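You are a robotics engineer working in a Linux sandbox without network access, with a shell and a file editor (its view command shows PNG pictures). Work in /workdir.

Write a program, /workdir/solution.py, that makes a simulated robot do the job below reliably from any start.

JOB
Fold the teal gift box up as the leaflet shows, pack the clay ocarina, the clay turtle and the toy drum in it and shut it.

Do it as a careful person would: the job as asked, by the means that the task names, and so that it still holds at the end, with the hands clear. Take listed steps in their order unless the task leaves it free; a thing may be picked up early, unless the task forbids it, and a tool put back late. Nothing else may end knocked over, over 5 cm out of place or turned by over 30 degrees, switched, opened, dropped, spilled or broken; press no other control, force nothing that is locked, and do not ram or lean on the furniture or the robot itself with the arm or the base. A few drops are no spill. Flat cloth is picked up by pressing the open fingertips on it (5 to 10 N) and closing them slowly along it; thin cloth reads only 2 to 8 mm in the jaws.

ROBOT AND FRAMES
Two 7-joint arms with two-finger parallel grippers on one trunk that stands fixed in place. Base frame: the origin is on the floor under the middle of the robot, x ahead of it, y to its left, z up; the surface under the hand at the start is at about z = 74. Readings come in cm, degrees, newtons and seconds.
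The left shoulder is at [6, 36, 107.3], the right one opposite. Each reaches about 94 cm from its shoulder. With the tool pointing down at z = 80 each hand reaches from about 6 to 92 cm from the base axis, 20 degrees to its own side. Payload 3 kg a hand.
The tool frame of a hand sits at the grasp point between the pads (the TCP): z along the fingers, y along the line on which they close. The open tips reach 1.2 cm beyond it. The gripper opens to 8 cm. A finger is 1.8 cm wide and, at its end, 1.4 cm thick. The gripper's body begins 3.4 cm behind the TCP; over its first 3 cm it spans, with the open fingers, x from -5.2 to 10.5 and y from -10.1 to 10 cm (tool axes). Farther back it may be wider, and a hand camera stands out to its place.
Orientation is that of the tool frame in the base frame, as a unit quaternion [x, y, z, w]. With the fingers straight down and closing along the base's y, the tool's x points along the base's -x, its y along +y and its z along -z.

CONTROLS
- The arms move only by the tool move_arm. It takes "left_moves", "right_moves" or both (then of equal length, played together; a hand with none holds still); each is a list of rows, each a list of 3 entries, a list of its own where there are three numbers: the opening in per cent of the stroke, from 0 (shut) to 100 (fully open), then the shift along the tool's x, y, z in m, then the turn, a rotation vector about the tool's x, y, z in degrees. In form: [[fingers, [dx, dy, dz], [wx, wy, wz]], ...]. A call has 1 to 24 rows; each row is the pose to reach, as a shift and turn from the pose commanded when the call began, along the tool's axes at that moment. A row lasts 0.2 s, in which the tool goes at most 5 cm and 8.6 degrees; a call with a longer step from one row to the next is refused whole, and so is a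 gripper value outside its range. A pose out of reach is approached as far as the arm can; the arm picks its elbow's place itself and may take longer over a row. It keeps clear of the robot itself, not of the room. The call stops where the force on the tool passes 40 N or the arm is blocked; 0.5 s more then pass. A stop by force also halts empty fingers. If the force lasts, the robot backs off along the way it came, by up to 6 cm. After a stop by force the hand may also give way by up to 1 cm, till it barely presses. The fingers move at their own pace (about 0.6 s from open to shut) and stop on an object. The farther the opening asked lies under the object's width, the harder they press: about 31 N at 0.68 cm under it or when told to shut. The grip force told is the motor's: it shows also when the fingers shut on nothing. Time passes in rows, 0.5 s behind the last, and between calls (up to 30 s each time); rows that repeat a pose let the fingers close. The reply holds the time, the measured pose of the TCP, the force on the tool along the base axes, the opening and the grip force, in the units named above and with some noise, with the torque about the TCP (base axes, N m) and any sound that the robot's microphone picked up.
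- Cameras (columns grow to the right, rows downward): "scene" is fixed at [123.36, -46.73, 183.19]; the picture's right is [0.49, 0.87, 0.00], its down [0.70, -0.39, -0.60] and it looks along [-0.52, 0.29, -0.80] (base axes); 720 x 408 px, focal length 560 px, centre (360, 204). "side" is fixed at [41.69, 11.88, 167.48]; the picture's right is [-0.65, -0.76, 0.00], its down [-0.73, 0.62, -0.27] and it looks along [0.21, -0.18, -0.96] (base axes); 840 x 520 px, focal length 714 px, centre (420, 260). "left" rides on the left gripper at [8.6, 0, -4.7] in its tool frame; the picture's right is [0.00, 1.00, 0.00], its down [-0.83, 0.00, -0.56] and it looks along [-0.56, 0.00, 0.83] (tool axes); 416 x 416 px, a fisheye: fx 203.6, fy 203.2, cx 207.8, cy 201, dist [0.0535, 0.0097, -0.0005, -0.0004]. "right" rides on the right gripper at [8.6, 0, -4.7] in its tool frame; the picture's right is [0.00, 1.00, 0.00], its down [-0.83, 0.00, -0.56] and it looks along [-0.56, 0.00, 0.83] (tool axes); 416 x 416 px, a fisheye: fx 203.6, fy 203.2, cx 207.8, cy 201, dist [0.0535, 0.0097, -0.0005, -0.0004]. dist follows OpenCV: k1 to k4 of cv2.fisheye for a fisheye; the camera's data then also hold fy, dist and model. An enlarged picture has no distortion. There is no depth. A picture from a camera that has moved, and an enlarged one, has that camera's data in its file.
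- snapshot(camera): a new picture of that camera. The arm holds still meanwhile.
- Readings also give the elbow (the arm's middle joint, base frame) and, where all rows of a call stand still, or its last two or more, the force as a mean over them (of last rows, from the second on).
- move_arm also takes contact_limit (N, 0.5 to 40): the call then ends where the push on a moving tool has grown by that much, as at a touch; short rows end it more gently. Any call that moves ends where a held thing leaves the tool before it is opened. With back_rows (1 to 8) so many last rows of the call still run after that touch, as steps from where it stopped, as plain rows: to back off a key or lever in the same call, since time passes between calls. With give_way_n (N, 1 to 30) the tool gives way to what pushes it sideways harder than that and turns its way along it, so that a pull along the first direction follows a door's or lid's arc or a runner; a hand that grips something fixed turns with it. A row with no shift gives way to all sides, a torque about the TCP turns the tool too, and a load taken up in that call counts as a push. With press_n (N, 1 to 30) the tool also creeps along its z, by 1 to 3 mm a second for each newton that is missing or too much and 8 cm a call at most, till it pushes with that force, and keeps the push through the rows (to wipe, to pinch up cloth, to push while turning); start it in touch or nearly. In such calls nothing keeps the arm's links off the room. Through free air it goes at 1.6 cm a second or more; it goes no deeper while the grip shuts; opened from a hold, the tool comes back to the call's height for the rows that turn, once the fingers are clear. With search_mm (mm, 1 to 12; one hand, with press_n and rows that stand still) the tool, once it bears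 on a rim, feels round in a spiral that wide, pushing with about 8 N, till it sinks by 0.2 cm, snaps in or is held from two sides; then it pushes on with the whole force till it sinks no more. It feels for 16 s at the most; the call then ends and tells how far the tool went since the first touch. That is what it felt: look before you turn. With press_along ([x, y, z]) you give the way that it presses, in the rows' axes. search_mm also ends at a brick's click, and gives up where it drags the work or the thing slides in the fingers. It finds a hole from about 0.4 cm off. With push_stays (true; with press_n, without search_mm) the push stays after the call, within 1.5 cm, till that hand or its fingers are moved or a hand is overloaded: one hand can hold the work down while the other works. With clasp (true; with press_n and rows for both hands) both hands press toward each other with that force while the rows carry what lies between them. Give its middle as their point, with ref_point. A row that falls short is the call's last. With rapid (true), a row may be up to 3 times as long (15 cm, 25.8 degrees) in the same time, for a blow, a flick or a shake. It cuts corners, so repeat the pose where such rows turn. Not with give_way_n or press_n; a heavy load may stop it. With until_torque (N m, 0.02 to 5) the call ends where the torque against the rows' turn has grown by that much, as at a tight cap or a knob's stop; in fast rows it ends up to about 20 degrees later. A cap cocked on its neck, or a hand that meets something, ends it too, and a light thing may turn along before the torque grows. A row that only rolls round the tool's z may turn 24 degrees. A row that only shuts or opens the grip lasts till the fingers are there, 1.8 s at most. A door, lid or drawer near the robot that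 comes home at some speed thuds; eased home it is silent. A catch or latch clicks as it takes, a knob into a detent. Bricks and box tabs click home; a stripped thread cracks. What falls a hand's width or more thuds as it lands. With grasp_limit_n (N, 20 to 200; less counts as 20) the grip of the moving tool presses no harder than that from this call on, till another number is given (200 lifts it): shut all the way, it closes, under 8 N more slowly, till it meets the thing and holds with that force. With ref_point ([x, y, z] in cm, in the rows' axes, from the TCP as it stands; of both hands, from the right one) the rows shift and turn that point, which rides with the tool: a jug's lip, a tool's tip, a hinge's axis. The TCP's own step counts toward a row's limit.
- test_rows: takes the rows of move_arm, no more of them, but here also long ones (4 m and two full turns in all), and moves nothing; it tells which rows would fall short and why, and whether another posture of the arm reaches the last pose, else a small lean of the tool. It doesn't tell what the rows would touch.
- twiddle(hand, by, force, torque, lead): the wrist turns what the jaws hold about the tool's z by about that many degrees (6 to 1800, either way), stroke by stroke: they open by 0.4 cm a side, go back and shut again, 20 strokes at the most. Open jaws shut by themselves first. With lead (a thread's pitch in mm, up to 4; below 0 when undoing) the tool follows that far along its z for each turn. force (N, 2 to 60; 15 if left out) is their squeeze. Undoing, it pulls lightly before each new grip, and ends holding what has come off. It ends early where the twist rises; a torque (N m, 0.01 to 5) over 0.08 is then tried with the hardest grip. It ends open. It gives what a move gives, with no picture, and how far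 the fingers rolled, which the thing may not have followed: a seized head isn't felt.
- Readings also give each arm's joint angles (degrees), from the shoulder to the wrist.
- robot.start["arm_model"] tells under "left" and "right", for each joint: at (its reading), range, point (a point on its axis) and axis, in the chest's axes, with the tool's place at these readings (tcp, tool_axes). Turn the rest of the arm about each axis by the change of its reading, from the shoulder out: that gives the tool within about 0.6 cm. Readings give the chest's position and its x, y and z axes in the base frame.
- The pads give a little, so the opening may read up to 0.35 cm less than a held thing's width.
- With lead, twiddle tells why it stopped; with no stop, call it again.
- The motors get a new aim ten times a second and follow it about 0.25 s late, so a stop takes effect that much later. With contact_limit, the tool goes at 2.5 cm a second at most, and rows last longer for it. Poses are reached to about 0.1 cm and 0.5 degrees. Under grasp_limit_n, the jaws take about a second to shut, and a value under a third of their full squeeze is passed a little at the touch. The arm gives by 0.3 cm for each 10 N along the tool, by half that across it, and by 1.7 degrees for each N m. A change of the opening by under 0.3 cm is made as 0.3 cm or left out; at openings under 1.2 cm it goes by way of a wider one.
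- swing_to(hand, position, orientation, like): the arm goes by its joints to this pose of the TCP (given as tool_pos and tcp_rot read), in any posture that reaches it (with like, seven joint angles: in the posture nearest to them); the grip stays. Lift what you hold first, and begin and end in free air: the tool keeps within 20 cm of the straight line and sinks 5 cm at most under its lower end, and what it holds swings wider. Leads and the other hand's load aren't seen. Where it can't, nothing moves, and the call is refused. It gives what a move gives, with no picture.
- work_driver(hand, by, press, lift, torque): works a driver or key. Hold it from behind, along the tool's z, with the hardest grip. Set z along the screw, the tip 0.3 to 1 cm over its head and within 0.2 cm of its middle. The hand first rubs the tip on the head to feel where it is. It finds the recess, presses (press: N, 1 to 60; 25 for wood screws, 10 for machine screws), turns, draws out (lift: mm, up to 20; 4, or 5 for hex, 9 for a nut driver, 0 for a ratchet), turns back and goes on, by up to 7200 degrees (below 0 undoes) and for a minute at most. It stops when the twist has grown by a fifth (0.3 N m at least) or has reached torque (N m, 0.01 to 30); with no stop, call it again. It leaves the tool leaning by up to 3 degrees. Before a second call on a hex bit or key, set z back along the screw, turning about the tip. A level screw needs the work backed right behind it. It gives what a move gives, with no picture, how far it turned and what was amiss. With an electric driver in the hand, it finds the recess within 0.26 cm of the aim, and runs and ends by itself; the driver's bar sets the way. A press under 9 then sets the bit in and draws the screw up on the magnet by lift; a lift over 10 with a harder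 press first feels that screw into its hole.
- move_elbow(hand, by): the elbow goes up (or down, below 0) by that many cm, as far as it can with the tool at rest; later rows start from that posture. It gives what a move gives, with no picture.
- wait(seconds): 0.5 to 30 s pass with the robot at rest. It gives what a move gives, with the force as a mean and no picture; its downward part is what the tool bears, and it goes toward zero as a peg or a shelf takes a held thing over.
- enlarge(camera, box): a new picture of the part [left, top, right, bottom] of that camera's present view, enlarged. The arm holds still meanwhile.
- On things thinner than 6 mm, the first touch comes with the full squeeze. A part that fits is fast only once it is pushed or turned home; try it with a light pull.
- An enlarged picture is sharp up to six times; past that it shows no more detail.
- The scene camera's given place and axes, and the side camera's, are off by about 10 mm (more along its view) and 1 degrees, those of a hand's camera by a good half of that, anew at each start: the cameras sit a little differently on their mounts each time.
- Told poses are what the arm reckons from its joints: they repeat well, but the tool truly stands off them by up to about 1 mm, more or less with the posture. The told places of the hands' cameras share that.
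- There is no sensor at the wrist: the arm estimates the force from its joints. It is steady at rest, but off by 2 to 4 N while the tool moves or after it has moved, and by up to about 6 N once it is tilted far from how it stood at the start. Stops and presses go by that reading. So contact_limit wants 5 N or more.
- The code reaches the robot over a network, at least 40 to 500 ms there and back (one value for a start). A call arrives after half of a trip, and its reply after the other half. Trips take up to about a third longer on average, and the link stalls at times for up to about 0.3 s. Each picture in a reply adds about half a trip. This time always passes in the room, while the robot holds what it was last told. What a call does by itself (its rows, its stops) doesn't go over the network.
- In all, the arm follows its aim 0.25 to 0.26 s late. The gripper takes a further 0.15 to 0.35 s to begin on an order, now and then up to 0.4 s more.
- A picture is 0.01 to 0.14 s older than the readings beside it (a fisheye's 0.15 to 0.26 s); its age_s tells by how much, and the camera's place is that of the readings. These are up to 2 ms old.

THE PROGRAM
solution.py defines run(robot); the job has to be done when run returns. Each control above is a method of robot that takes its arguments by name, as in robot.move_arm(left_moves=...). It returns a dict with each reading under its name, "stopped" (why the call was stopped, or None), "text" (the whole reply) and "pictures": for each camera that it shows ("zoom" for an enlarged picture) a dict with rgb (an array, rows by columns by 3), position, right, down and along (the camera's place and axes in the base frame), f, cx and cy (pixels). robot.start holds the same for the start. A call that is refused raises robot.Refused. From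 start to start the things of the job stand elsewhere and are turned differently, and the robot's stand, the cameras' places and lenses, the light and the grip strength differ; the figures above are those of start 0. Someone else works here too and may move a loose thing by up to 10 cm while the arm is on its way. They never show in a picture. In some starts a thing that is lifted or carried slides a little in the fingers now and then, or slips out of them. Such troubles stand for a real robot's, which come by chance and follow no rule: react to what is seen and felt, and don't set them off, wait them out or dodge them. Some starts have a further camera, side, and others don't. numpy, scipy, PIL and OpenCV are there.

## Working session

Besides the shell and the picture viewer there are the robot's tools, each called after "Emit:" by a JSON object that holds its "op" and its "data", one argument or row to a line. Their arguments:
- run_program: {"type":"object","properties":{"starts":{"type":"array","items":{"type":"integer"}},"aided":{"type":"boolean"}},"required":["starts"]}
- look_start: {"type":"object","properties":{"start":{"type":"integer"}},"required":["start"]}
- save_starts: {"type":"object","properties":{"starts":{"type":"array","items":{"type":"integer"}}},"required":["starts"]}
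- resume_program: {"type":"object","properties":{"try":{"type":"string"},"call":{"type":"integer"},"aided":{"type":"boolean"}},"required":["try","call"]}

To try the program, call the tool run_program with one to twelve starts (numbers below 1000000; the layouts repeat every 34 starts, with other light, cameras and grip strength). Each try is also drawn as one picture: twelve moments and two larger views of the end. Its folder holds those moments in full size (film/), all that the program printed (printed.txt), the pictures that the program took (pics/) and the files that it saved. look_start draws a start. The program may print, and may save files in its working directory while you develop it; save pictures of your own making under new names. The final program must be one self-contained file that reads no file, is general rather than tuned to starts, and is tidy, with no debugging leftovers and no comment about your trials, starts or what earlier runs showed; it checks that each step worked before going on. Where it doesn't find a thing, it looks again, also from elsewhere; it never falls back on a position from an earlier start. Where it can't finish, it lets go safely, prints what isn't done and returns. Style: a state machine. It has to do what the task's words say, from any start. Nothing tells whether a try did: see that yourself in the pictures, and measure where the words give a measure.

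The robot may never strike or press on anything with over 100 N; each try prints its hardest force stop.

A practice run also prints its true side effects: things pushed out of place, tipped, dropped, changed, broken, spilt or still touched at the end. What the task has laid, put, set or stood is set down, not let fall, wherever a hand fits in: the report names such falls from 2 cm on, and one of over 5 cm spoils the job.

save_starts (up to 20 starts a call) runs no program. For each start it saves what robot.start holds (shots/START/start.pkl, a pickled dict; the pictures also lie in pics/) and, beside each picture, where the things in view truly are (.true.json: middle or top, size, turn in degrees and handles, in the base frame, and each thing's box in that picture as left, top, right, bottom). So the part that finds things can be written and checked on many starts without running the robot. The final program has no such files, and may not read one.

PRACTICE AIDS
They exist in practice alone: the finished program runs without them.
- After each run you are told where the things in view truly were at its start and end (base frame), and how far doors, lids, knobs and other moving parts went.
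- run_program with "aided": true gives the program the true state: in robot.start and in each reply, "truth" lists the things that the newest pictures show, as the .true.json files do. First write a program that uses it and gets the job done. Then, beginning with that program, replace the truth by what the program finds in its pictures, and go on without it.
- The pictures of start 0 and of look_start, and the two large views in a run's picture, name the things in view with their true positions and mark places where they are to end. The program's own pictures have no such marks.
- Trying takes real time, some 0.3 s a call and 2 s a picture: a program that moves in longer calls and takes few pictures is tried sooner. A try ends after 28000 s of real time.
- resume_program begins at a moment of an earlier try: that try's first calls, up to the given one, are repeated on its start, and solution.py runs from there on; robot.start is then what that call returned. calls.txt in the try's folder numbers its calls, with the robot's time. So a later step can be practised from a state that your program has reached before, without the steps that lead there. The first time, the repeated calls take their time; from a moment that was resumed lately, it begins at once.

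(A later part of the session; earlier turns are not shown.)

Emit:
{"op": "run_program", "data": {
  "starts": [42,44,46,48,51,52,59,64],
  "aided": true
}}

```text
start 42: the program ran to its end; ended at 819 s after 392 calls; force stops 0; side effects: none; picture: runs/075_start42/film.png
truly, at the start (base frame, cm): teal gift box middle [62.2, -10.6, 74.1], turned 80.0 degrees; clay ocarina middle [73.4, 9.6, 75.1], turned -92.0 degrees; teal gift box inside top [62.0, -10.5, 74.3], turned 80.0 degrees; clay turtle middle [58.0, 13.9, 75.1], turned -79.0 degrees; toy drum middle [44.3, 12.0, 75.1], turned 73.0 degrees; leaflet middle [66.1, 29.1, 87.3], turned 2.0 degrees; teal gift box left back ear middle [50.9, -19.0, 74.1], turned to 0.0 degrees (shut 90.0, open 0.0); teal gift box back wall middle [52.6, -8.9, 74.1], turned to -0.0 degrees (shut 90.0, open 0.0); teal gift box left lid wing middle [41.7, -16.3, 74.1], turned to 0.0 degrees (shut 90.0, open 0.0); teal gift box right lid wing middle [44.8, 1.7, 74.1], turned to 0.0 degrees (shut 90.0, open 0.0); teal gift box left side middle [60.5, -20.6, 74.1], turned to -0.0 degrees (shut 90.0, open 0.0); teal gift box lid middle [43.5, -7.4, 74.1], turned to 0.0 degrees (shut 90.0, open 0.0); teal gift box right back ear middle [54.4, 1.1, 74.1], turned to 0.0 degrees (shut 90.0, open 0.0); teal gift box lid flap middle [34.9, -5.9, 74.1], turned to 0.0 degrees (shut 90.0, open 0.0); teal gift box left front ear middle [70.1, -22.3, 74.1], turned to -0.0 degrees (shut 90.0, open 0.0); teal gift box right side middle [63.9, -0.5, 74.1], turned to -0.0 degrees (shut 90.0, open 0.0)
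truly, at the end (base frame, cm): teal gift box middle [58.4, -5.0, 74.1], turned 90.0 degrees; clay ocarina middle [56.9, -8.2, 75.4], turned -92.0 degrees; teal gift box inside top [58.3, -5.0, 74.3], turned 90.0 degrees; clay turtle middle [56.7, -1.5, 75.4], turned 89.0 degrees; toy drum middle [61.3, -5.2, 75.4], turned 146.0 degrees; teal gift box right lid wing middle [57.9, 2.1, 77.0], turned to 92.4 degrees (shut 90.0, open 0.0); teal gift box left lid wing middle [58.0, -12.1, 77.0], turned to 92.9 degrees (shut 90.0, open 0.0); teal gift box right side middle [58.4, 2.6, 76.7], turned to 89.9 degrees (shut 90.0, open 0.0); teal gift box left side middle [58.4, -12.6, 76.7], turned to 90.9 degrees (shut 90.0, open 0.0); teal gift box lid middle [57.7, -5.0, 78.9], turned to 95.1 degrees (shut 90.0, open 0.0); teal gift box right back ear middle [51.6, -0.2, 76.7], turned to 89.5 degrees (shut 90.0, open 0.0); teal gift box wall top middle [65.3, -5.0, 79.3], turned to 83.8 degrees (shut 90.0, open 0.0); leaflet middle [66.1, 29.1, 87.3], turned 2.0 degrees; teal gift box left back ear middle [51.6, -9.8, 76.7], turned to 89.5 degrees (shut 90.0, open 0.0); teal gift box right front ear middle [65.3, -0.3, 76.7], turned to 89.6 degrees (shut 90.0, open 0.0); teal gift box left front ear middle [65.3, -9.7, 76.7], turned to 89.6 degrees (shut 90.0, open 0.0)
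truly, parts that move: teal gift box left back ear turns from 90 (shut) to 0 (open) degrees: 0 at the start, -46.8 to 165.6 on the way, 89.5 at the end; teal gift box back wall turns from 90 (shut) to 0 (open) degrees: -0 at the start, -0.7 to 90.5 on the way, 87.7 at the end; teal gift box left lid wing turns from 90 (shut) to 0 (open) degrees: 0 at the start, 0 to 172 on the way, 92.9 at the end; teal gift box right lid wing turns from 90 (shut) to 0 (open) degrees: 0 at the start, 0 to 171.1 on the way, 92.4 at the end; teal gift box left side turns from 90 (shut) to 0 (open) degrees: -0 at the start, -0 to 152.4 on the way, 90.9 at the end; teal gift box lid turns from 90 (shut) to 0 (open) degrees: 0 at the start, -0.7 to 95.1 on the way, 95.1 at the end; teal gift box right back ear turns from 90 (shut) to 0 (open) degrees: 0 at the start, -41.9 to 162.3 on the way, 89.5 at the end; teal gift box lid flap turns from 90 (shut) to 0 (open) degrees: 0 at the start, 0 to 103.4 on the way, 84.6 at the end
Trouble with inner wall: the left hand slipped off the ears
The box is folded, packed and shut.

start 44: the program ran to its end; ended at 852 s after 413 calls; force stops 0; side effects: none; picture: runs/075_start44/film.png
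truly, at the start (base frame, cm): teal gift box middle [70.1, -15.7, 74.1], turned 73.0 degrees; clay ocarina middle [77.9, 4.3, 75.1], turned 116.0 degrees; teal gift box inside top [69.9, -15.7, 74.3], turned 73.0 degrees; clay turtle middle [65.3, 6.4, 75.1], turned 52.0 degrees; toy drum middle [57.5, 5.8, 75.1], turned -80.0 degrees; leaflet middle [59.5, 23.5, 87.3], turned -2.0 degrees; teal gift box left lid wing middle [49.0, -18.7, 74.1], turned to 0.0 degrees (shut 90.0, open 0.0); teal gift box right lid wing middle [54.4, -1.3, 74.1], turned to 0.0 degrees (shut 90.0, open 0.0); teal gift box left back ear middle [57.8, -22.6, 74.1], turned to 0.0 degrees (shut 90.0, open 0.0); teal gift box lid middle [52.0, -10.1, 74.1], turned to 0.0 degrees (shut 90.0, open 0.0); teal gift box lid flap middle [43.7, -7.5, 74.1], turned to 0.0 degrees (shut 90.0, open 0.0); teal gift box back wall middle [60.8, -12.8, 74.1], turned to -0.0 degrees (shut 90.0, open 0.0); teal gift box right back ear middle [63.9, -3.1, 74.1], turned to 0.0 degrees (shut 90.0, open 0.0); teal gift box left side middle [67.0, -25.5, 74.1], turned to -0.0 degrees (shut 90.0, open 0.0); teal gift box left front ear middle [76.3, -28.4, 74.1], turned to -0.0 degrees (shut 90.0, open 0.0); teal gift box right side middle [73.1, -6.0, 74.1], turned to -0.0 degrees (shut 90.0, open 0.0)
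truly, at the end (base frame, cm): teal gift box middle [57.8, -6.8, 74.1], turned 89.0 degrees; clay ocarina middle [56.2, -9.5, 75.4], turned -151.0 degrees; teal gift box inside top [57.6, -6.8, 74.3], turned 89.0 degrees; clay turtle middle [56.4, -3.7, 75.4], turned -97.0 degrees; toy drum middle [60.7, -6.3, 75.4], turned 4.0 degrees; leaflet middle [59.6, 23.5, 87.3], turned -2.0 degrees; teal gift box right lid wing middle [57.4, 0.3, 77.0], turned to 93.2 degrees (shut 90.0, open 0.0); teal gift box left lid wing middle [57.2, -13.9, 77.0], turned to 92.7 degrees (shut 90.0, open 0.0); teal gift box right side middle [57.9, 0.9, 76.7], turned to 90.2 degrees (shut 90.0, open 0.0); teal gift box left side middle [57.7, -14.4, 76.7], turned to 89.7 degrees (shut 90.0, open 0.0); teal gift box lid middle [57.1, -6.8, 78.9], turned to 95.0 degrees (shut 90.0, open 0.0); teal gift box right back ear middle [51.0, -1.9, 76.7], turned to 89.5 degrees (shut 90.0, open 0.0); teal gift box left back ear middle [50.9, -11.4, 76.7], turned to 89.5 degrees (shut 90.0, open 0.0); teal gift box wall top middle [64.7, -6.9, 79.3], turned to 82.5 degrees (shut 90.0, open 0.0); teal gift box left front ear middle [64.6, -11.6, 76.7], turned to 89.6 degrees (shut 90.0, open 0.0); teal gift box right front ear middle [64.7, -2.2, 76.7], turned to 89.6 degrees (shut 90.0, open 0.0)
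truly, parts that move: teal gift box left lid wing turns from 90 (shut) to 0 (open) degrees: 0 at the start, 0 to 171.6 on the way, 92.7 at the end; teal gift box right lid wing turns from 90 (shut) to 0 (open) degrees: 0 at the start, 0 to 172 on the way, 93.2 at the end; teal gift box left back ear turns from 90 (shut) to 0 (open) degrees: 0 at the start, -43.9 to 167 on the way, 89.5 at the end; teal gift box lid turns from 90 (shut) to 0 (open) degrees: 0 at the start, -0.8 to 95 on the way, 95 at the end; teal gift box lid flap turns from 90 (shut) to 0 (open) degrees: 0 at the start, 0 to 101.8 on the way, 84.8 at the end; teal gift box back wall turns from 90 (shut) to 0 (open) degrees: -0 at the start, -0.7 to 90.5 on the way, 87.7 at the end; teal gift box right back ear turns from 90 (shut) to 0 (open) degrees: 0 at the start, -45 to 164.4 on the way, 89.5 at the end; teal gift box left side turns from 90 (shut) to 0 (open) degrees: -0 at the start, -0 to 151.5 on the way, 89.7 at the end
Trouble with pack: stopped in row 5 (left hand): the arm was blocked (forearm on something outside); the commanded pose is now the measured one
Trouble with pack: stopped in row 5 (left hand): the arm was blocked; the commanded pose is now the measured one
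The box is folded, packed and shut.

start 46: the program ran to its end; ended at 864 s after 381 calls; force stops 0; side effects: none; picture: runs/075_start46/film.png
truly, at the start (base frame, cm): teal gift box middle [67.3, -9.9, 74.1], turned 112.0 degrees; clay ocarina middle [76.1, 12.0, 75.1], turned -167.0 degrees; teal gift box inside top [67.1, -9.9, 74.3], turned 112.0 degrees; clay turtle middle [38.9, 10.4, 75.1], turned -169.0 degrees; toy drum middle [55.1, 8.5, 75.1], turned 104.0 degrees; leaflet middle [53.4, 29.8, 87.3], turned -1.0 degrees; teal gift box left lid wing middle [52.7, -25.4, 74.1], turned to 0.0 degrees (shut 90.0, open 0.0); teal gift box lid middle [49.7, -16.8, 74.1], turned to 0.0 degrees (shut 90.0, open 0.0); teal gift box lid flap middle [41.6, -20.0, 74.1], turned to 0.0 degrees (shut 90.0, open 0.0); teal gift box left back ear middle [62.0, -22.9, 74.1], turned to 0.0 degrees (shut 90.0, open 0.0); teal gift box back wall middle [58.2, -13.4, 74.1], turned to -0.0 degrees (shut 90.0, open 0.0); teal gift box right lid wing middle [46.0, -8.5, 74.1], turned to 0.0 degrees (shut 90.0, open 0.0); teal gift box left side middle [71.0, -19.4, 74.1], turned to -0.0 degrees (shut 90.0, open 0.0); teal gift box right back ear middle [54.5, -3.9, 74.1], turned to 0.0 degrees (shut 90.0, open 0.0); teal gift box right side middle [63.5, -0.4, 74.1], turned to -0.0 degrees (shut 90.0, open 0.0); teal gift box left front ear middle [80.1, -15.8, 74.1], turned to -0.0 degrees (shut 90.0, open 0.0)
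truly, at the end (base frame, cm): teal gift box middle [58.8, -4.8, 74.1], turned 89.0 degrees; clay ocarina middle [57.3, -8.1, 75.4], turned 93.0 degrees; teal gift box inside top [58.6, -4.8, 74.3], turned 89.0 degrees; clay turtle middle [57.7, -1.6, 75.4], turned 64.0 degrees; toy drum middle [61.9, -5.5, 75.4], turned 173.0 degrees; teal gift box right lid wing middle [58.5, 2.3, 77.0], turned to 92.9 degrees (shut 90.0, open 0.0); teal gift box right side middle [59.0, 2.8, 76.7], turned to 90.6 degrees (shut 90.0, open 0.0); teal gift box left lid wing middle [58.2, -11.9, 77.0], turned to 93.5 degrees (shut 90.0, open 0.0); teal gift box left side middle [58.7, -12.5, 76.7], turned to 90.7 degrees (shut 90.0, open 0.0); teal gift box lid middle [58.1, -4.8, 79.0], turned to 94.8 degrees (shut 90.0, open 0.0); leaflet middle [53.4, 29.8, 87.3], turned -1.0 degrees; teal gift box right back ear middle [52.1, 0.1, 76.7], turned to 89.5 degrees (shut 90.0, open 0.0); teal gift box wall top middle [65.7, -5.0, 79.3], turned to 87.2 degrees (shut 90.0, open 0.0); teal gift box left back ear middle [51.9, -9.5, 76.7], turned to 89.5 degrees (shut 90.0, open 0.0); teal gift box right front ear middle [65.7, -0.3, 76.7], turned to 89.6 degrees (shut 90.0, open 0.0); teal gift box left front ear middle [65.6, -9.7, 76.7], turned to 89.6 degrees (shut 90.0, open 0.0)
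truly, parts that move: teal gift box left lid wing turns from 90 (shut) to 0 (open) degrees: 0 at the start, 0 to 171.7 on the way, 93.5 at the end; teal gift box lid turns from 90 (shut) to 0 (open) degrees: 0 at the start, -0.7 to 94.8 on the way, 94.8 at the end; teal gift box lid flap turns from 90 (shut) to 0 (open) degrees: 0 at the start, 0 to 112.5 on the way, 84.9 at the end; teal gift box left back ear turns from 90 (shut) to 0 (open) degrees: 0 at the start, -41.8 to 164 on the way, 89.5 at the end; teal gift box back wall turns from 90 (shut) to 0 (open) degrees: -0 at the start, -0.7 to 90.5 on the way, 86.6 at the end; teal gift box right lid wing turns from 90 (shut) to 0 (open) degrees: 0 at the start, 0 to 170.8 on the way, 92.9 at the end; teal gift box left side turns from 90 (shut) to 0 (open) degrees: -0 at the start, -0 to 151 on the way, 90.7 at the end; teal gift box right back ear turns from 90 (shut) to 0 (open) degrees: 0 at the start, -49.6 to 163.3 on the way, 89.5 at the end
The box is folded, packed and shut.

start 48: the program ran to its end; ended at 962 s after 393 calls; force stops 0; side effects: none; picture: runs/075_start48/film.png
truly, at the start (base frame, cm): teal gift box middle [65.2, -20.1, 74.1], turned 82.0 degrees; clay ocarina middle [85.2, -8.9, 75.1], turned 157.0 degrees; teal gift box inside top [65.1, -20.1, 74.3], turned 82.0 degrees; clay turtle middle [74.4, 0.4, 75.1], turned -6.0 degrees; toy drum middle [56.7, 1.0, 75.1], turned -29.0 degrees; leaflet middle [68.0, 18.8, 87.3], turned -3.0 degrees; teal gift box left back ear middle [54.2, -28.8, 74.1], turned to 0.0 degrees (shut 90.0, open 0.0); teal gift box left lid wing middle [44.9, -26.4, 74.1], turned to 0.0 degrees (shut 90.0, open 0.0);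 teal gift box left side middle [63.8, -30.2, 74.1], turned to -0.0 degrees (shut 90.0, open 0.0); teal gift box back wall middle [55.6, -18.7, 74.1], turned to -0.0 degrees (shut 90.0, open 0.0); teal gift box lid middle [46.5, -17.4, 74.1], turned to 0.0 degrees (shut 90.0, open 0.0); teal gift box lid flap middle [37.9, -16.1, 74.1], turned to 0.0 degrees (shut 90.0, open 0.0); teal gift box left front ear middle [73.4, -31.6, 74.1], turned to -0.0 degrees (shut 90.0, open 0.0); teal gift box right lid wing middle [47.5, -8.3, 74.1], turned to 0.0 degrees (shut 90.0, open 0.0); teal gift box right back ear middle [57.1, -8.6, 74.1], turned to 0.0 degrees (shut 90.0, open 0.0); teal gift box front wall middle [74.9, -21.5, 74.1], turned to -0.0 degrees (shut 90.0, open 0.0)
truly, at the end (base frame, cm): teal gift box middle [57.4, -7.0, 74.1], turned 90.0 degrees; clay ocarina middle [55.9, -10.1, 75.4], turned -97.0 degrees; teal gift box inside top [57.2, -7.0, 74.3], turned 90.0 degrees; clay turtle middle [55.2, -4.1, 75.4], turned -158.0 degrees; toy drum middle [59.7, -5.9, 75.4], turned -124.0 degrees; leaflet middle [68.1, 18.8, 87.3], turned -3.0 degrees; teal gift box right lid wing middle [56.9, 0.1, 77.0], turned to 93.6 degrees (shut 90.0, open 0.0); teal gift box left lid wing middle [56.9, -14.0, 77.0], turned to 94.3 degrees (shut 90.0, open 0.0); teal gift box right side middle [57.4, 0.7, 76.7], turned to 90.4 degrees (shut 90.0, open 0.0); teal gift box left side middle [57.4, -14.6, 76.7], turned to 91.1 degrees (shut 90.0, open 0.0); teal gift box lid middle [56.7, -7.0, 78.9], turned to 95.1 degrees (shut 90.0, open 0.0); teal gift box right back ear middle [50.6, -2.2, 76.7], turned to 89.5 degrees (shut 90.0, open 0.0); teal gift box wall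 top middle [64.2, -7.0, 79.3], turned to 86.4 degrees (shut 90.0, open 0.0); teal gift box left back ear middle [50.5, -11.7, 76.6], turned to 89.5 degrees (shut 90.0, open 0.0); teal gift box left front ear middle [64.2, -11.7, 76.6], turned to 89.6 degrees (shut 90.0, open 0.0); teal gift box right front ear middle [64.3, -2.3, 76.7], turned to 89.6 degrees (shut 90.0, open 0.0)
truly, parts that move: teal gift box left back ear turns from 90 (shut) to 0 (open) degrees: 0 at the start, -42.8 to 167 on the way, 89.5 at the end; teal gift box left lid wing turns from 90 (shut) to 0 (open) degrees: 0 at the start, 0 to 172 on the way, 94.3 at the end; teal gift box left side turns from 90 (shut) to 0 (open) degrees: -0 at the start, -0 to 151.3 on the way, 91.1 at the end; teal gift box back wall turns from 90 (shut) to 0 (open) degrees: -0 at the start, -0.9 to 90.5 on the way, 86.6 at the end; teal gift box lid turns from 90 (shut) to 0 (open) degrees: 0 at the start, -0.7 to 95.1 on the way, 95.1 at the end; teal gift box lid flap turns from 90 (shut) to 0 (open) degrees: 0 at the start, 0 to 103.1 on the way, 84.6 at the end; teal gift box left front ear turns from 90 (shut) to 0 (open) degrees: -0 at the start, -42.9 to 166.2 on the way, 89.6 at the end; teal gift box right lid wing turns from 90 (shut) to 0 (open) degrees: 0 at the start, 0 to 171.2 on the way, 93.6 at the end
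The box is folded, packed and shut.

start 51: the program ran to its end; ended at 819 s after 394 calls; force stops 0; side effects: none; picture: runs/075_start51/film.png
truly, at the start (base frame, cm): teal gift box middle [65.0, -11.4, 74.1], turned 76.0 degrees; clay ocarina middle [85.0, 2.6, 75.1], turned -18.0 degrees; teal gift box inside top [64.8, -11.4, 74.3], turned 76.0 degrees; clay turtle middle [64.7, 12.5, 75.1], turned -13.0 degrees; toy drum middle [81.8, 11.9, 75.1], turned -37.0 degrees; leaflet middle [62.7, 32.7, 87.3], turned 5.0 degrees; teal gift box left side middle [62.6, -21.3, 74.1], turned to -0.0 degrees (shut 90.0, open 0.0); teal gift box left front ear middle [72.1, -23.6, 74.1], turned to -0.0 degrees (shut 90.0, open 0.0); teal gift box left back ear middle [53.2, -19.0, 74.1], turned to 0.0 degrees (shut 90.0, open 0.0); teal gift box front wall middle [74.4, -13.7, 74.1], turned to -0.0 degrees (shut 90.0, open 0.0); teal gift box right lid wing middle [48.4, 2.0, 74.1], turned to 0.0 degrees (shut 90.0, open 0.0); teal gift box left lid wing middle [44.1, -15.8, 74.1], turned to 0.0 degrees (shut 90.0, open 0.0); teal gift box back wall middle [55.5, -9.1, 74.1], turned to -0.0 degrees (shut 90.0, open 0.0); teal gift box right back ear middle [58.0, 0.8, 74.1], turned to 0.0 degrees (shut 90.0, open 0.0); teal gift box wall top middle [77.2, -14.3, 74.1], turned to -0.0 degrees (shut 90.0, open 0.0); teal gift box inner wall middle [80.0, -15.0, 74.1], turned to 0.0 degrees (shut 90.0, open 0.0)
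truly, at the end (base frame, cm): teal gift box middle [61.9, -1.9, 74.1], turned 88.0 degrees; clay ocarina middle [60.1, -4.3, 75.4], turned 88.0 degrees; teal gift box inside top [61.7, -1.9, 74.3], turned 88.0 degrees; clay turtle middle [61.3, 1.2, 75.4], turned -8.0 degrees; toy drum middle [64.5, -2.4, 75.4], turned -169.0 degrees; teal gift box right lid wing middle [61.6, 5.2, 77.1], turned to 92.5 degrees (shut 90.0, open 0.0); teal gift box left lid wing middle [61.1, -9.0, 77.1], turned to 92.7 degrees (shut 90.0, open 0.0); teal gift box right side middle [62.1, 5.8, 76.7], turned to 89.6 degrees (shut 90.0, open 0.0); teal gift box left side middle [61.6, -9.5, 76.7], turned to 91.1 degrees (shut 90.0, open 0.0); leaflet middle [62.7, 32.7, 87.3], turned 5.0 degrees; teal gift box lid middle [61.2, -1.9, 79.0], turned to 94.5 degrees (shut 90.0, open 0.0); teal gift box right back ear middle [55.2, 3.1, 76.7], turned to 89.5 degrees (shut 90.0, open 0.0); teal gift box wall top middle [68.7, -2.1, 79.3], turned to 84.0 degrees (shut 90.0, open 0.0); teal gift box left back ear middle [54.9, -6.4, 76.6], turned to 89.5 degrees (shut 90.0, open 0.0); teal gift box left front ear middle [68.5, -6.8, 76.6], turned to 89.6 degrees (shut 90.0, open 0.0); teal gift box right front ear middle [68.9, 2.6, 76.7], turned to 89.6 degrees (shut 90.0, open 0.0)
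truly, parts that move: teal gift box left side turns from 90 (shut) to 0 (open) degrees: -0 at the start, -0 to 156 on the way, 91.1 at the end; teal gift box left front ear turns from 90 (shut) to 0 (open) degrees: -0 at the start, -61.4 to 163.3 on the way, 89.6 at the end; teal gift box left back ear turns from 90 (shut) to 0 (open) degrees: 0 at the start, -60.8 to 164.6 on the way, 89.5 at the end; teal gift box front wall turns from 90 (shut) to 0 (open) degrees: -0 at the start, -0 to 90.3 on the way, 89.5 at the end; teal gift box right lid wing turns from 90 (shut) to 0 (open) degrees: 0 at the start, 0 to 171 on the way, 92.5 at the end; teal gift box left lid wing turns from 90 (shut) to 0 (open) degrees: 0 at the start, 0 to 171.2 on the way, 92.7 at the end; teal gift box back wall turns from 90 (shut) to 0 (open) degrees: -0 at the start, -0.7 to 90.5 on the way, 87.7 at the end; teal gift box right back ear turns from 90 (shut) to 0 (open) degrees: 0 at the start, -45.2 to 162.1 on the way, 89.5 at the end
Trouble with inner wall: the left hand slipped off the ears
The box is folded, packed and shut.

start 52: the program ran to its end; ended at 876 s after 383 calls; force stops 0; side effects: none; picture: runs/075_start52/film.png
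truly, at the start (base frame, cm): teal gift box middle [63.7, -0.5, 74.1], turned 85.0 degrees; clay ocarina middle [70.7, 16.2, 75.1], turned -9.0 degrees; teal gift box inside top [63.5, -0.4, 74.3], turned 85.0 degrees; clay turtle middle [79.4, 15.3, 75.1], turned 151.0 degrees; toy drum middle [49.4, 17.5, 75.1], turned 8.0 degrees; leaflet middle [50.4, 34.3, 87.3], turned 4.0 degrees; teal gift box right lid wing middle [45.4, 10.4, 74.1], turned to 0.0 degrees (shut 90.0, open 0.0); teal gift box right back ear middle [55.0, 10.6, 74.1], turned to 0.0 degrees (shut 90.0, open 0.0); teal gift box left side middle [62.7, -10.6, 74.1], turned to -0.0 degrees (shut 90.0, open 0.0); teal gift box left front ear middle [72.4, -11.5, 74.1], turned to -0.0 degrees (shut 90.0, open 0.0); teal gift box left back ear middle [53.1, -9.7, 74.1], turned to 0.0 degrees (shut 90.0, open 0.0); teal gift box right side middle [64.7, 9.7, 74.1], turned to -0.0 degrees (shut 90.0, open 0.0); teal gift box lid middle [44.8, 1.3, 74.1], turned to 0.0 degrees (shut 90.0, open 0.0); teal gift box lid flap middle [36.2, 2.1, 74.1], turned to 0.0 degrees (shut 90.0, open 0.0); teal gift box front wall middle [73.4, -1.4, 74.1], turned to -0.0 degrees (shut 90.0, open 0.0); teal gift box back wall middle [54.0, 0.5, 74.1], turned to -0.0 degrees (shut 90.0, open 0.0)
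truly, at the end (base frame, cm): teal gift box middle [61.6, 0.9, 74.1], turned 88.0 degrees; clay ocarina middle [60.0, -2.4, 75.4], turned 57.0 degrees; teal gift box inside top [61.4, 0.9, 74.3], turned 88.0 degrees; clay turtle middle [60.1, 4.3, 75.4], turned 97.0 degrees; toy drum middle [64.3, 0.2, 75.4], turned 100.0 degrees; teal gift box right lid wing middle [61.3, 7.9, 77.0], turned to 93.9 degrees (shut 90.0, open 0.0); teal gift box right side middle [61.8, 8.5, 76.7], turned to 90.0 degrees (shut 90.0, open 0.0); teal gift box left lid wing middle [60.9, -6.2, 77.0], turned to 93.2 degrees (shut 90.0, open 0.0); teal gift box left side middle [61.4, -6.7, 76.7], turned to 91.4 degrees (shut 90.0, open 0.0); teal gift box lid middle [60.9, 0.9, 78.9], turned to 95.1 degrees (shut 90.0, open 0.0); teal gift box right back ear middle [54.9, 5.9, 76.7], turned to 89.5 degrees (shut 90.0, open 0.0); teal gift box wall top middle [68.4, 0.7, 79.3], turned to 84.5 degrees (shut 90.0, open 0.0); teal gift box right front ear middle [68.6, 5.4, 76.7], turned to 89.6 degrees (shut 90.0, open 0.0); teal gift box left back ear middle [54.6, -3.7, 76.6], turned to 89.5 degrees (shut 90.0, open 0.0); teal gift box left front ear middle [68.3, -4.0, 76.6], turned to 89.6 degrees (shut 90.0, open 0.0); leaflet middle [50.4, 34.3, 87.3], turned 4.0 degrees
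truly, parts that move: teal gift box right lid wing turns from 90 (shut) to 0 (open) degrees: 0 at the start, 0 to 172 on the way, 93.9 at the end; teal gift box right back ear turns from 90 (shut) to 0 (open) degrees: 0 at the start, -40.3 to 160.9 on the way, 89.5 at the end; teal gift box left side turns from 90 (shut) to 0 (open) degrees: -0 at the start, -0 to 152.2 on the way, 91.4 at the end; teal gift box left front ear turns from 90 (shut) to 0 (open) degrees: -0 at the start, -46.4 to 159.8 on the way, 89.6 at the end; teal gift box left back ear turns from 90 (shut) to 0 (open) degrees: 0 at the start, -46.3 to 163.4 on the way, 89.5 at the end; teal gift box right side turns from 90 (shut) to 0 (open) degrees: -0 at the start, -0 to 150.6 on the way, 90 at the end; teal gift box lid turns from 90 (shut) to 0 (open) degrees: 0 at the start, -0.7 to 95.1 on the way, 95.1 at the end; teal gift box lid flap turns from 90 (shut) to 0 (open) degrees: 0 at the start, 0 to 104.2 on the way, 84.7 at the end
Trouble with inner wall: the left hand slipped off the ears
The box is folded, packed and shut.

start 59: the program ran to its end; ended at 799 s after 376 calls; force stops 0; side effects: none; picture: runs/075_start59/film.png
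truly, at the start (base frame, cm): teal gift box middle [46.8, -8.3, 74.1], turned -80.0 degrees; clay ocarina middle [81.4, 6.2, 75.1], turned -26.0 degrees; teal gift box inside top [47.0, -8.3, 74.3], turned -80.0 degrees; clay turtle middle [67.4, 13.1, 75.1], turned -11.0 degrees; toy drum middle [41.9, 10.4, 75.1], turned 178.0 degrees; leaflet middle [59.0, 32.2, 87.3], turned 1.0 degrees; teal gift box right back ear middle [58.1, -16.8, 74.1], turned to 0.0 degrees (shut 90.0, open 0.0); teal gift box right lid wing middle [67.3, -14.1, 74.1], turned to 0.0 degrees (shut 90.0, open 0.0); teal gift box left back ear middle [54.6, 3.4, 74.1], turned to 0.0 degrees (shut 90.0, open 0.0); teal gift box left lid wing middle [64.3, 3.9, 74.1], turned to 0.0 degrees (shut 90.0, open 0.0); teal gift box right side middle [48.5, -18.4, 74.1], turned to -0.0 degrees (shut 90.0, open 0.0); teal gift box lid middle [65.5, -5.1, 74.1], turned to 0.0 degrees (shut 90.0, open 0.0); teal gift box back wall middle [56.4, -6.7, 74.1], turned to -0.0 degrees (shut 90.0, open 0.0); teal gift box left side middle [45.1, 1.7, 74.1], turned to -0.0 degrees (shut 90.0, open 0.0); teal gift box lid flap middle [74.1, -3.7, 74.1], turned to 0.0 degrees (shut 90.0, open 0.0); flute pipe middle [90.8, -9.0, 79.5], turned 0.0 degrees
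truly, at the end (base frame, cm): teal gift box middle [57.0, -7.4, 74.1], turned 89.0 degrees; clay ocarina middle [55.6, -4.0, 75.4], turned -94.0 degrees; teal gift box inside top [56.8, -7.4, 74.3], turned 89.0 degrees; clay turtle middle [55.3, -9.5, 75.4], turned 95.0 degrees; toy drum middle [59.9, -7.3, 75.4], turned -155.0 degrees; teal gift box right lid wing middle [56.7, -0.2, 77.1], turned to 92.6 degrees (shut 90.0, open 0.0); teal gift box left lid wing middle [56.4, -14.5, 77.1], turned to 92.4 degrees (shut 90.0, open 0.0); teal gift box right side middle [57.1, 0.3, 76.7], turned to 89.5 degrees (shut 90.0, open 0.0); teal gift box left side middle [56.9, -14.9, 76.7], turned to 91.3 degrees (shut 90.0, open 0.0); teal gift box lid middle [56.3, -7.3, 79.1], turned to 93.8 degrees (shut 90.0, open 0.0); teal gift box right back ear middle [50.2, -2.4, 76.7], turned to 89.4 degrees (shut 90.0, open 0.0); teal gift box wall top middle [63.8, -7.5, 79.3], turned to 82.6 degrees (shut 90.0, open 0.0); teal gift box left back ear middle [50.1, -12.0, 76.6], turned to 89.5 degrees (shut 90.0, open 0.0); teal gift box right front ear middle [63.9, -2.7, 76.7], turned to 89.6 degrees (shut 90.0, open 0.0); teal gift box left front ear middle [63.8, -12.1, 76.6], turned to 89.6 degrees (shut 90.0, open 0.0); teal gift box back wall middle [49.7, -7.2, 76.7], turned to 87.6 degrees (shut 90.0, open 0.0)
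truly, parts that move: teal gift box right back ear turns from 90 (shut) to 0 (open) degrees: 0 at the start, -51.5 to 160.3 on the way, 89.4 at the end; teal gift box right lid wing turns from 90 (shut) to 0 (open) degrees: 0 at the start, 0 to 171.3 on the way, 92.6 at the end; teal gift box left back ear turns from 90 (shut) to 0 (open) degrees: 0 at the start, -48.2 to 160.7 on the way, 89.5 at the end; teal gift box left lid wing turns from 90 (shut) to 0 (open) degrees: 0 at the start, 0 to 170.7 on the way, 92.4 at the end; teal gift box right side turns from 90 (shut) to 0 (open) degrees: -0 at the start, -8.5 to 153.6 on the way, 89.5 at the end; teal gift box lid turns from 90 (shut) to 0 (open) degrees: 0 at the start, -0.8 to 93.8 on the way, 93.8 at the end; teal gift box back wall turns from 90 (shut) to 0 (open) degrees: -0 at the start, -0.1 to 90.5 on the way, 87.6 at the end; teal gift box left side turns from 90 (shut) to 0 (open) degrees: -0 at the start, -0 to 152.8 on the way, 91.3 at the end
Trouble with inner wall: the right hand slipped off the ears
The box is folded, packed and shut.

start 64: the program ran to its end; ended at 948 s after 419 calls; force stops 0; side effects: none; picture: runs/075_start64/film.png
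truly, at the start (base frame, cm): teal gift box middle [58.0, -14.1, 74.1], turned 62.0 degrees; clay ocarina middle [75.4, -2.7, 75.1], turned -58.0 degrees; teal gift box inside top [57.9, -14.1, 74.3], turned 62.0 degrees; clay turtle middle [61.0, 5.4, 75.1], turned -116.0 degrees; toy drum middle [52.5, 7.6, 75.1], turned 180.0 degrees; teal gift box left side middle [53.2, -23.2, 74.1], turned to -0.0 degrees (shut 90.0, open 0.0); teal gift box left back ear middle [44.7, -18.7, 74.1], turned to 0.0 degrees (shut 90.0, open 0.0); teal gift box left front ear middle [61.9, -27.7, 74.1], turned to -0.0 degrees (shut 90.0, open 0.0); teal gift box back wall middle [49.4, -9.6, 74.1], turned to -0.0 degrees (shut 90.0, open 0.0); leaflet middle [62.3, 24.2, 87.3], turned -4.0 degrees; teal gift box front wall middle [66.6, -18.7, 74.1], turned to -0.0 degrees (shut 90.0, open 0.0); teal gift box left lid wing middle [36.7, -13.3, 74.1], turned to 0.0 degrees (shut 90.0, open 0.0); teal gift box wall top middle [69.2, -20.0, 74.1], turned to -0.0 degrees (shut 90.0, open 0.0); teal gift box inner wall middle [71.7, -21.3, 74.1], turned to -0.0 degrees (shut 90.0, open 0.0); teal gift box lid middle [41.3, -5.3, 74.1], turned to 0.0 degrees (shut 90.0, open 0.0); teal gift box right side middle [62.8, -5.1, 74.1], turned to -0.0 degrees (shut 90.0, open 0.0)
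truly, at the end (base frame, cm): teal gift box middle [58.6, -4.9, 74.1], turned 89.0 degrees; clay ocarina middle [57.3, -8.5, 75.4], turned 34.0 degrees; teal gift box inside top [58.4, -4.9, 74.3], turned 89.0 degrees; clay turtle middle [57.2, -1.3, 75.4], turned 81.0 degrees; toy drum middle [61.3, -4.7, 75.4], turned -104.0 degrees; leaflet middle [62.3, 24.2, 87.3], turned -4.0 degrees; teal gift box right lid wing middle [58.3, 2.2, 77.1], turned to 92.3 degrees (shut 90.0, open 0.0); teal gift box left lid wing middle [58.0, -12.0, 77.1], turned to 93.5 degrees (shut 90.0, open 0.0); teal gift box right side middle [58.7, 2.7, 76.7], turned to 89.8 degrees (shut 90.0, open 0.0); teal gift box left side middle [58.4, -12.6, 76.7], turned to 90.6 degrees (shut 90.0, open 0.0); teal gift box lid middle [57.9, -4.9, 79.0], turned to 94.3 degrees (shut 90.0, open 0.0); teal gift box right back ear middle [51.8, 0.0, 76.7], turned to 89.5 degrees (shut 90.0, open 0.0); teal gift box wall top middle [65.4, -5.1, 79.3], turned to 83.6 degrees (shut 90.0, open 0.0); teal gift box left back ear middle [51.6, -9.6, 76.7], turned to 89.5 degrees (shut 90.0, open 0.0); teal gift box left front ear middle [65.3, -9.8, 76.7], turned to 89.6 degrees (shut 90.0, open 0.0); teal gift box right front ear middle [65.5, -0.4, 76.7], turned to 89.6 degrees (shut 90.0, open 0.0)
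truly, parts that move: teal gift box left side turns from 90 (shut) to 0 (open) degrees: -0 at the start, -0 to 152.4 on the way, 90.6 at the end; teal gift box left back ear turns from 90 (shut) to 0 (open) degrees: 0 at the start, -46.9 to 164.5 on the way, 89.5 at the end; teal gift box left front ear turns from 90 (shut) to 0 (open) degrees: -0 at the start, -47 to 160.8 on the way, 89.6 at the end; teal gift box back wall turns from 90 (shut) to 0 (open) degrees: -0 at the start, -0.8 to 90.5 on the way, 86.5 at the end; teal gift box front wall turns from 90 (shut) to 0 (open) degrees: -0 at the start, -0 to 90 on the way, 89.5 at the end; teal gift box left lid wing turns from 90 (shut) to 0 (open) degrees: 0 at the start, 0 to 171.8 on the way, 93.5 at the end; teal gift box wall top turns from 90 (shut) to 0 (open) degrees: -0 at the start, -0.4 to 92.8 on the way, 83.6 at the end; teal gift box inner wall turns from 90 (shut) to 0 (open) degrees: -0 at the start, -2.1 to 111.2 on the way, 95.5 at the end
Trouble with inner wall: the left hand slipped off the ears
The box is folded, packed and shut.
```

```bash
cd /workdir; ls runs | tail -12; wc -l src/*
```

```text
071_start77
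072_start77
073_start77
074_start77
075_start42
075_start44
075_start46
075_start48
075_start51
075_start52
075_start59
075_start64
   46 src/a_head.py
  224 src/b_arms.py
   93 src/c_box.py
  254 src/d_eyes.py
  177 src/e_plan.py
  483 src/f_steps.py
  356 src/g_job.py
 1633 total
```

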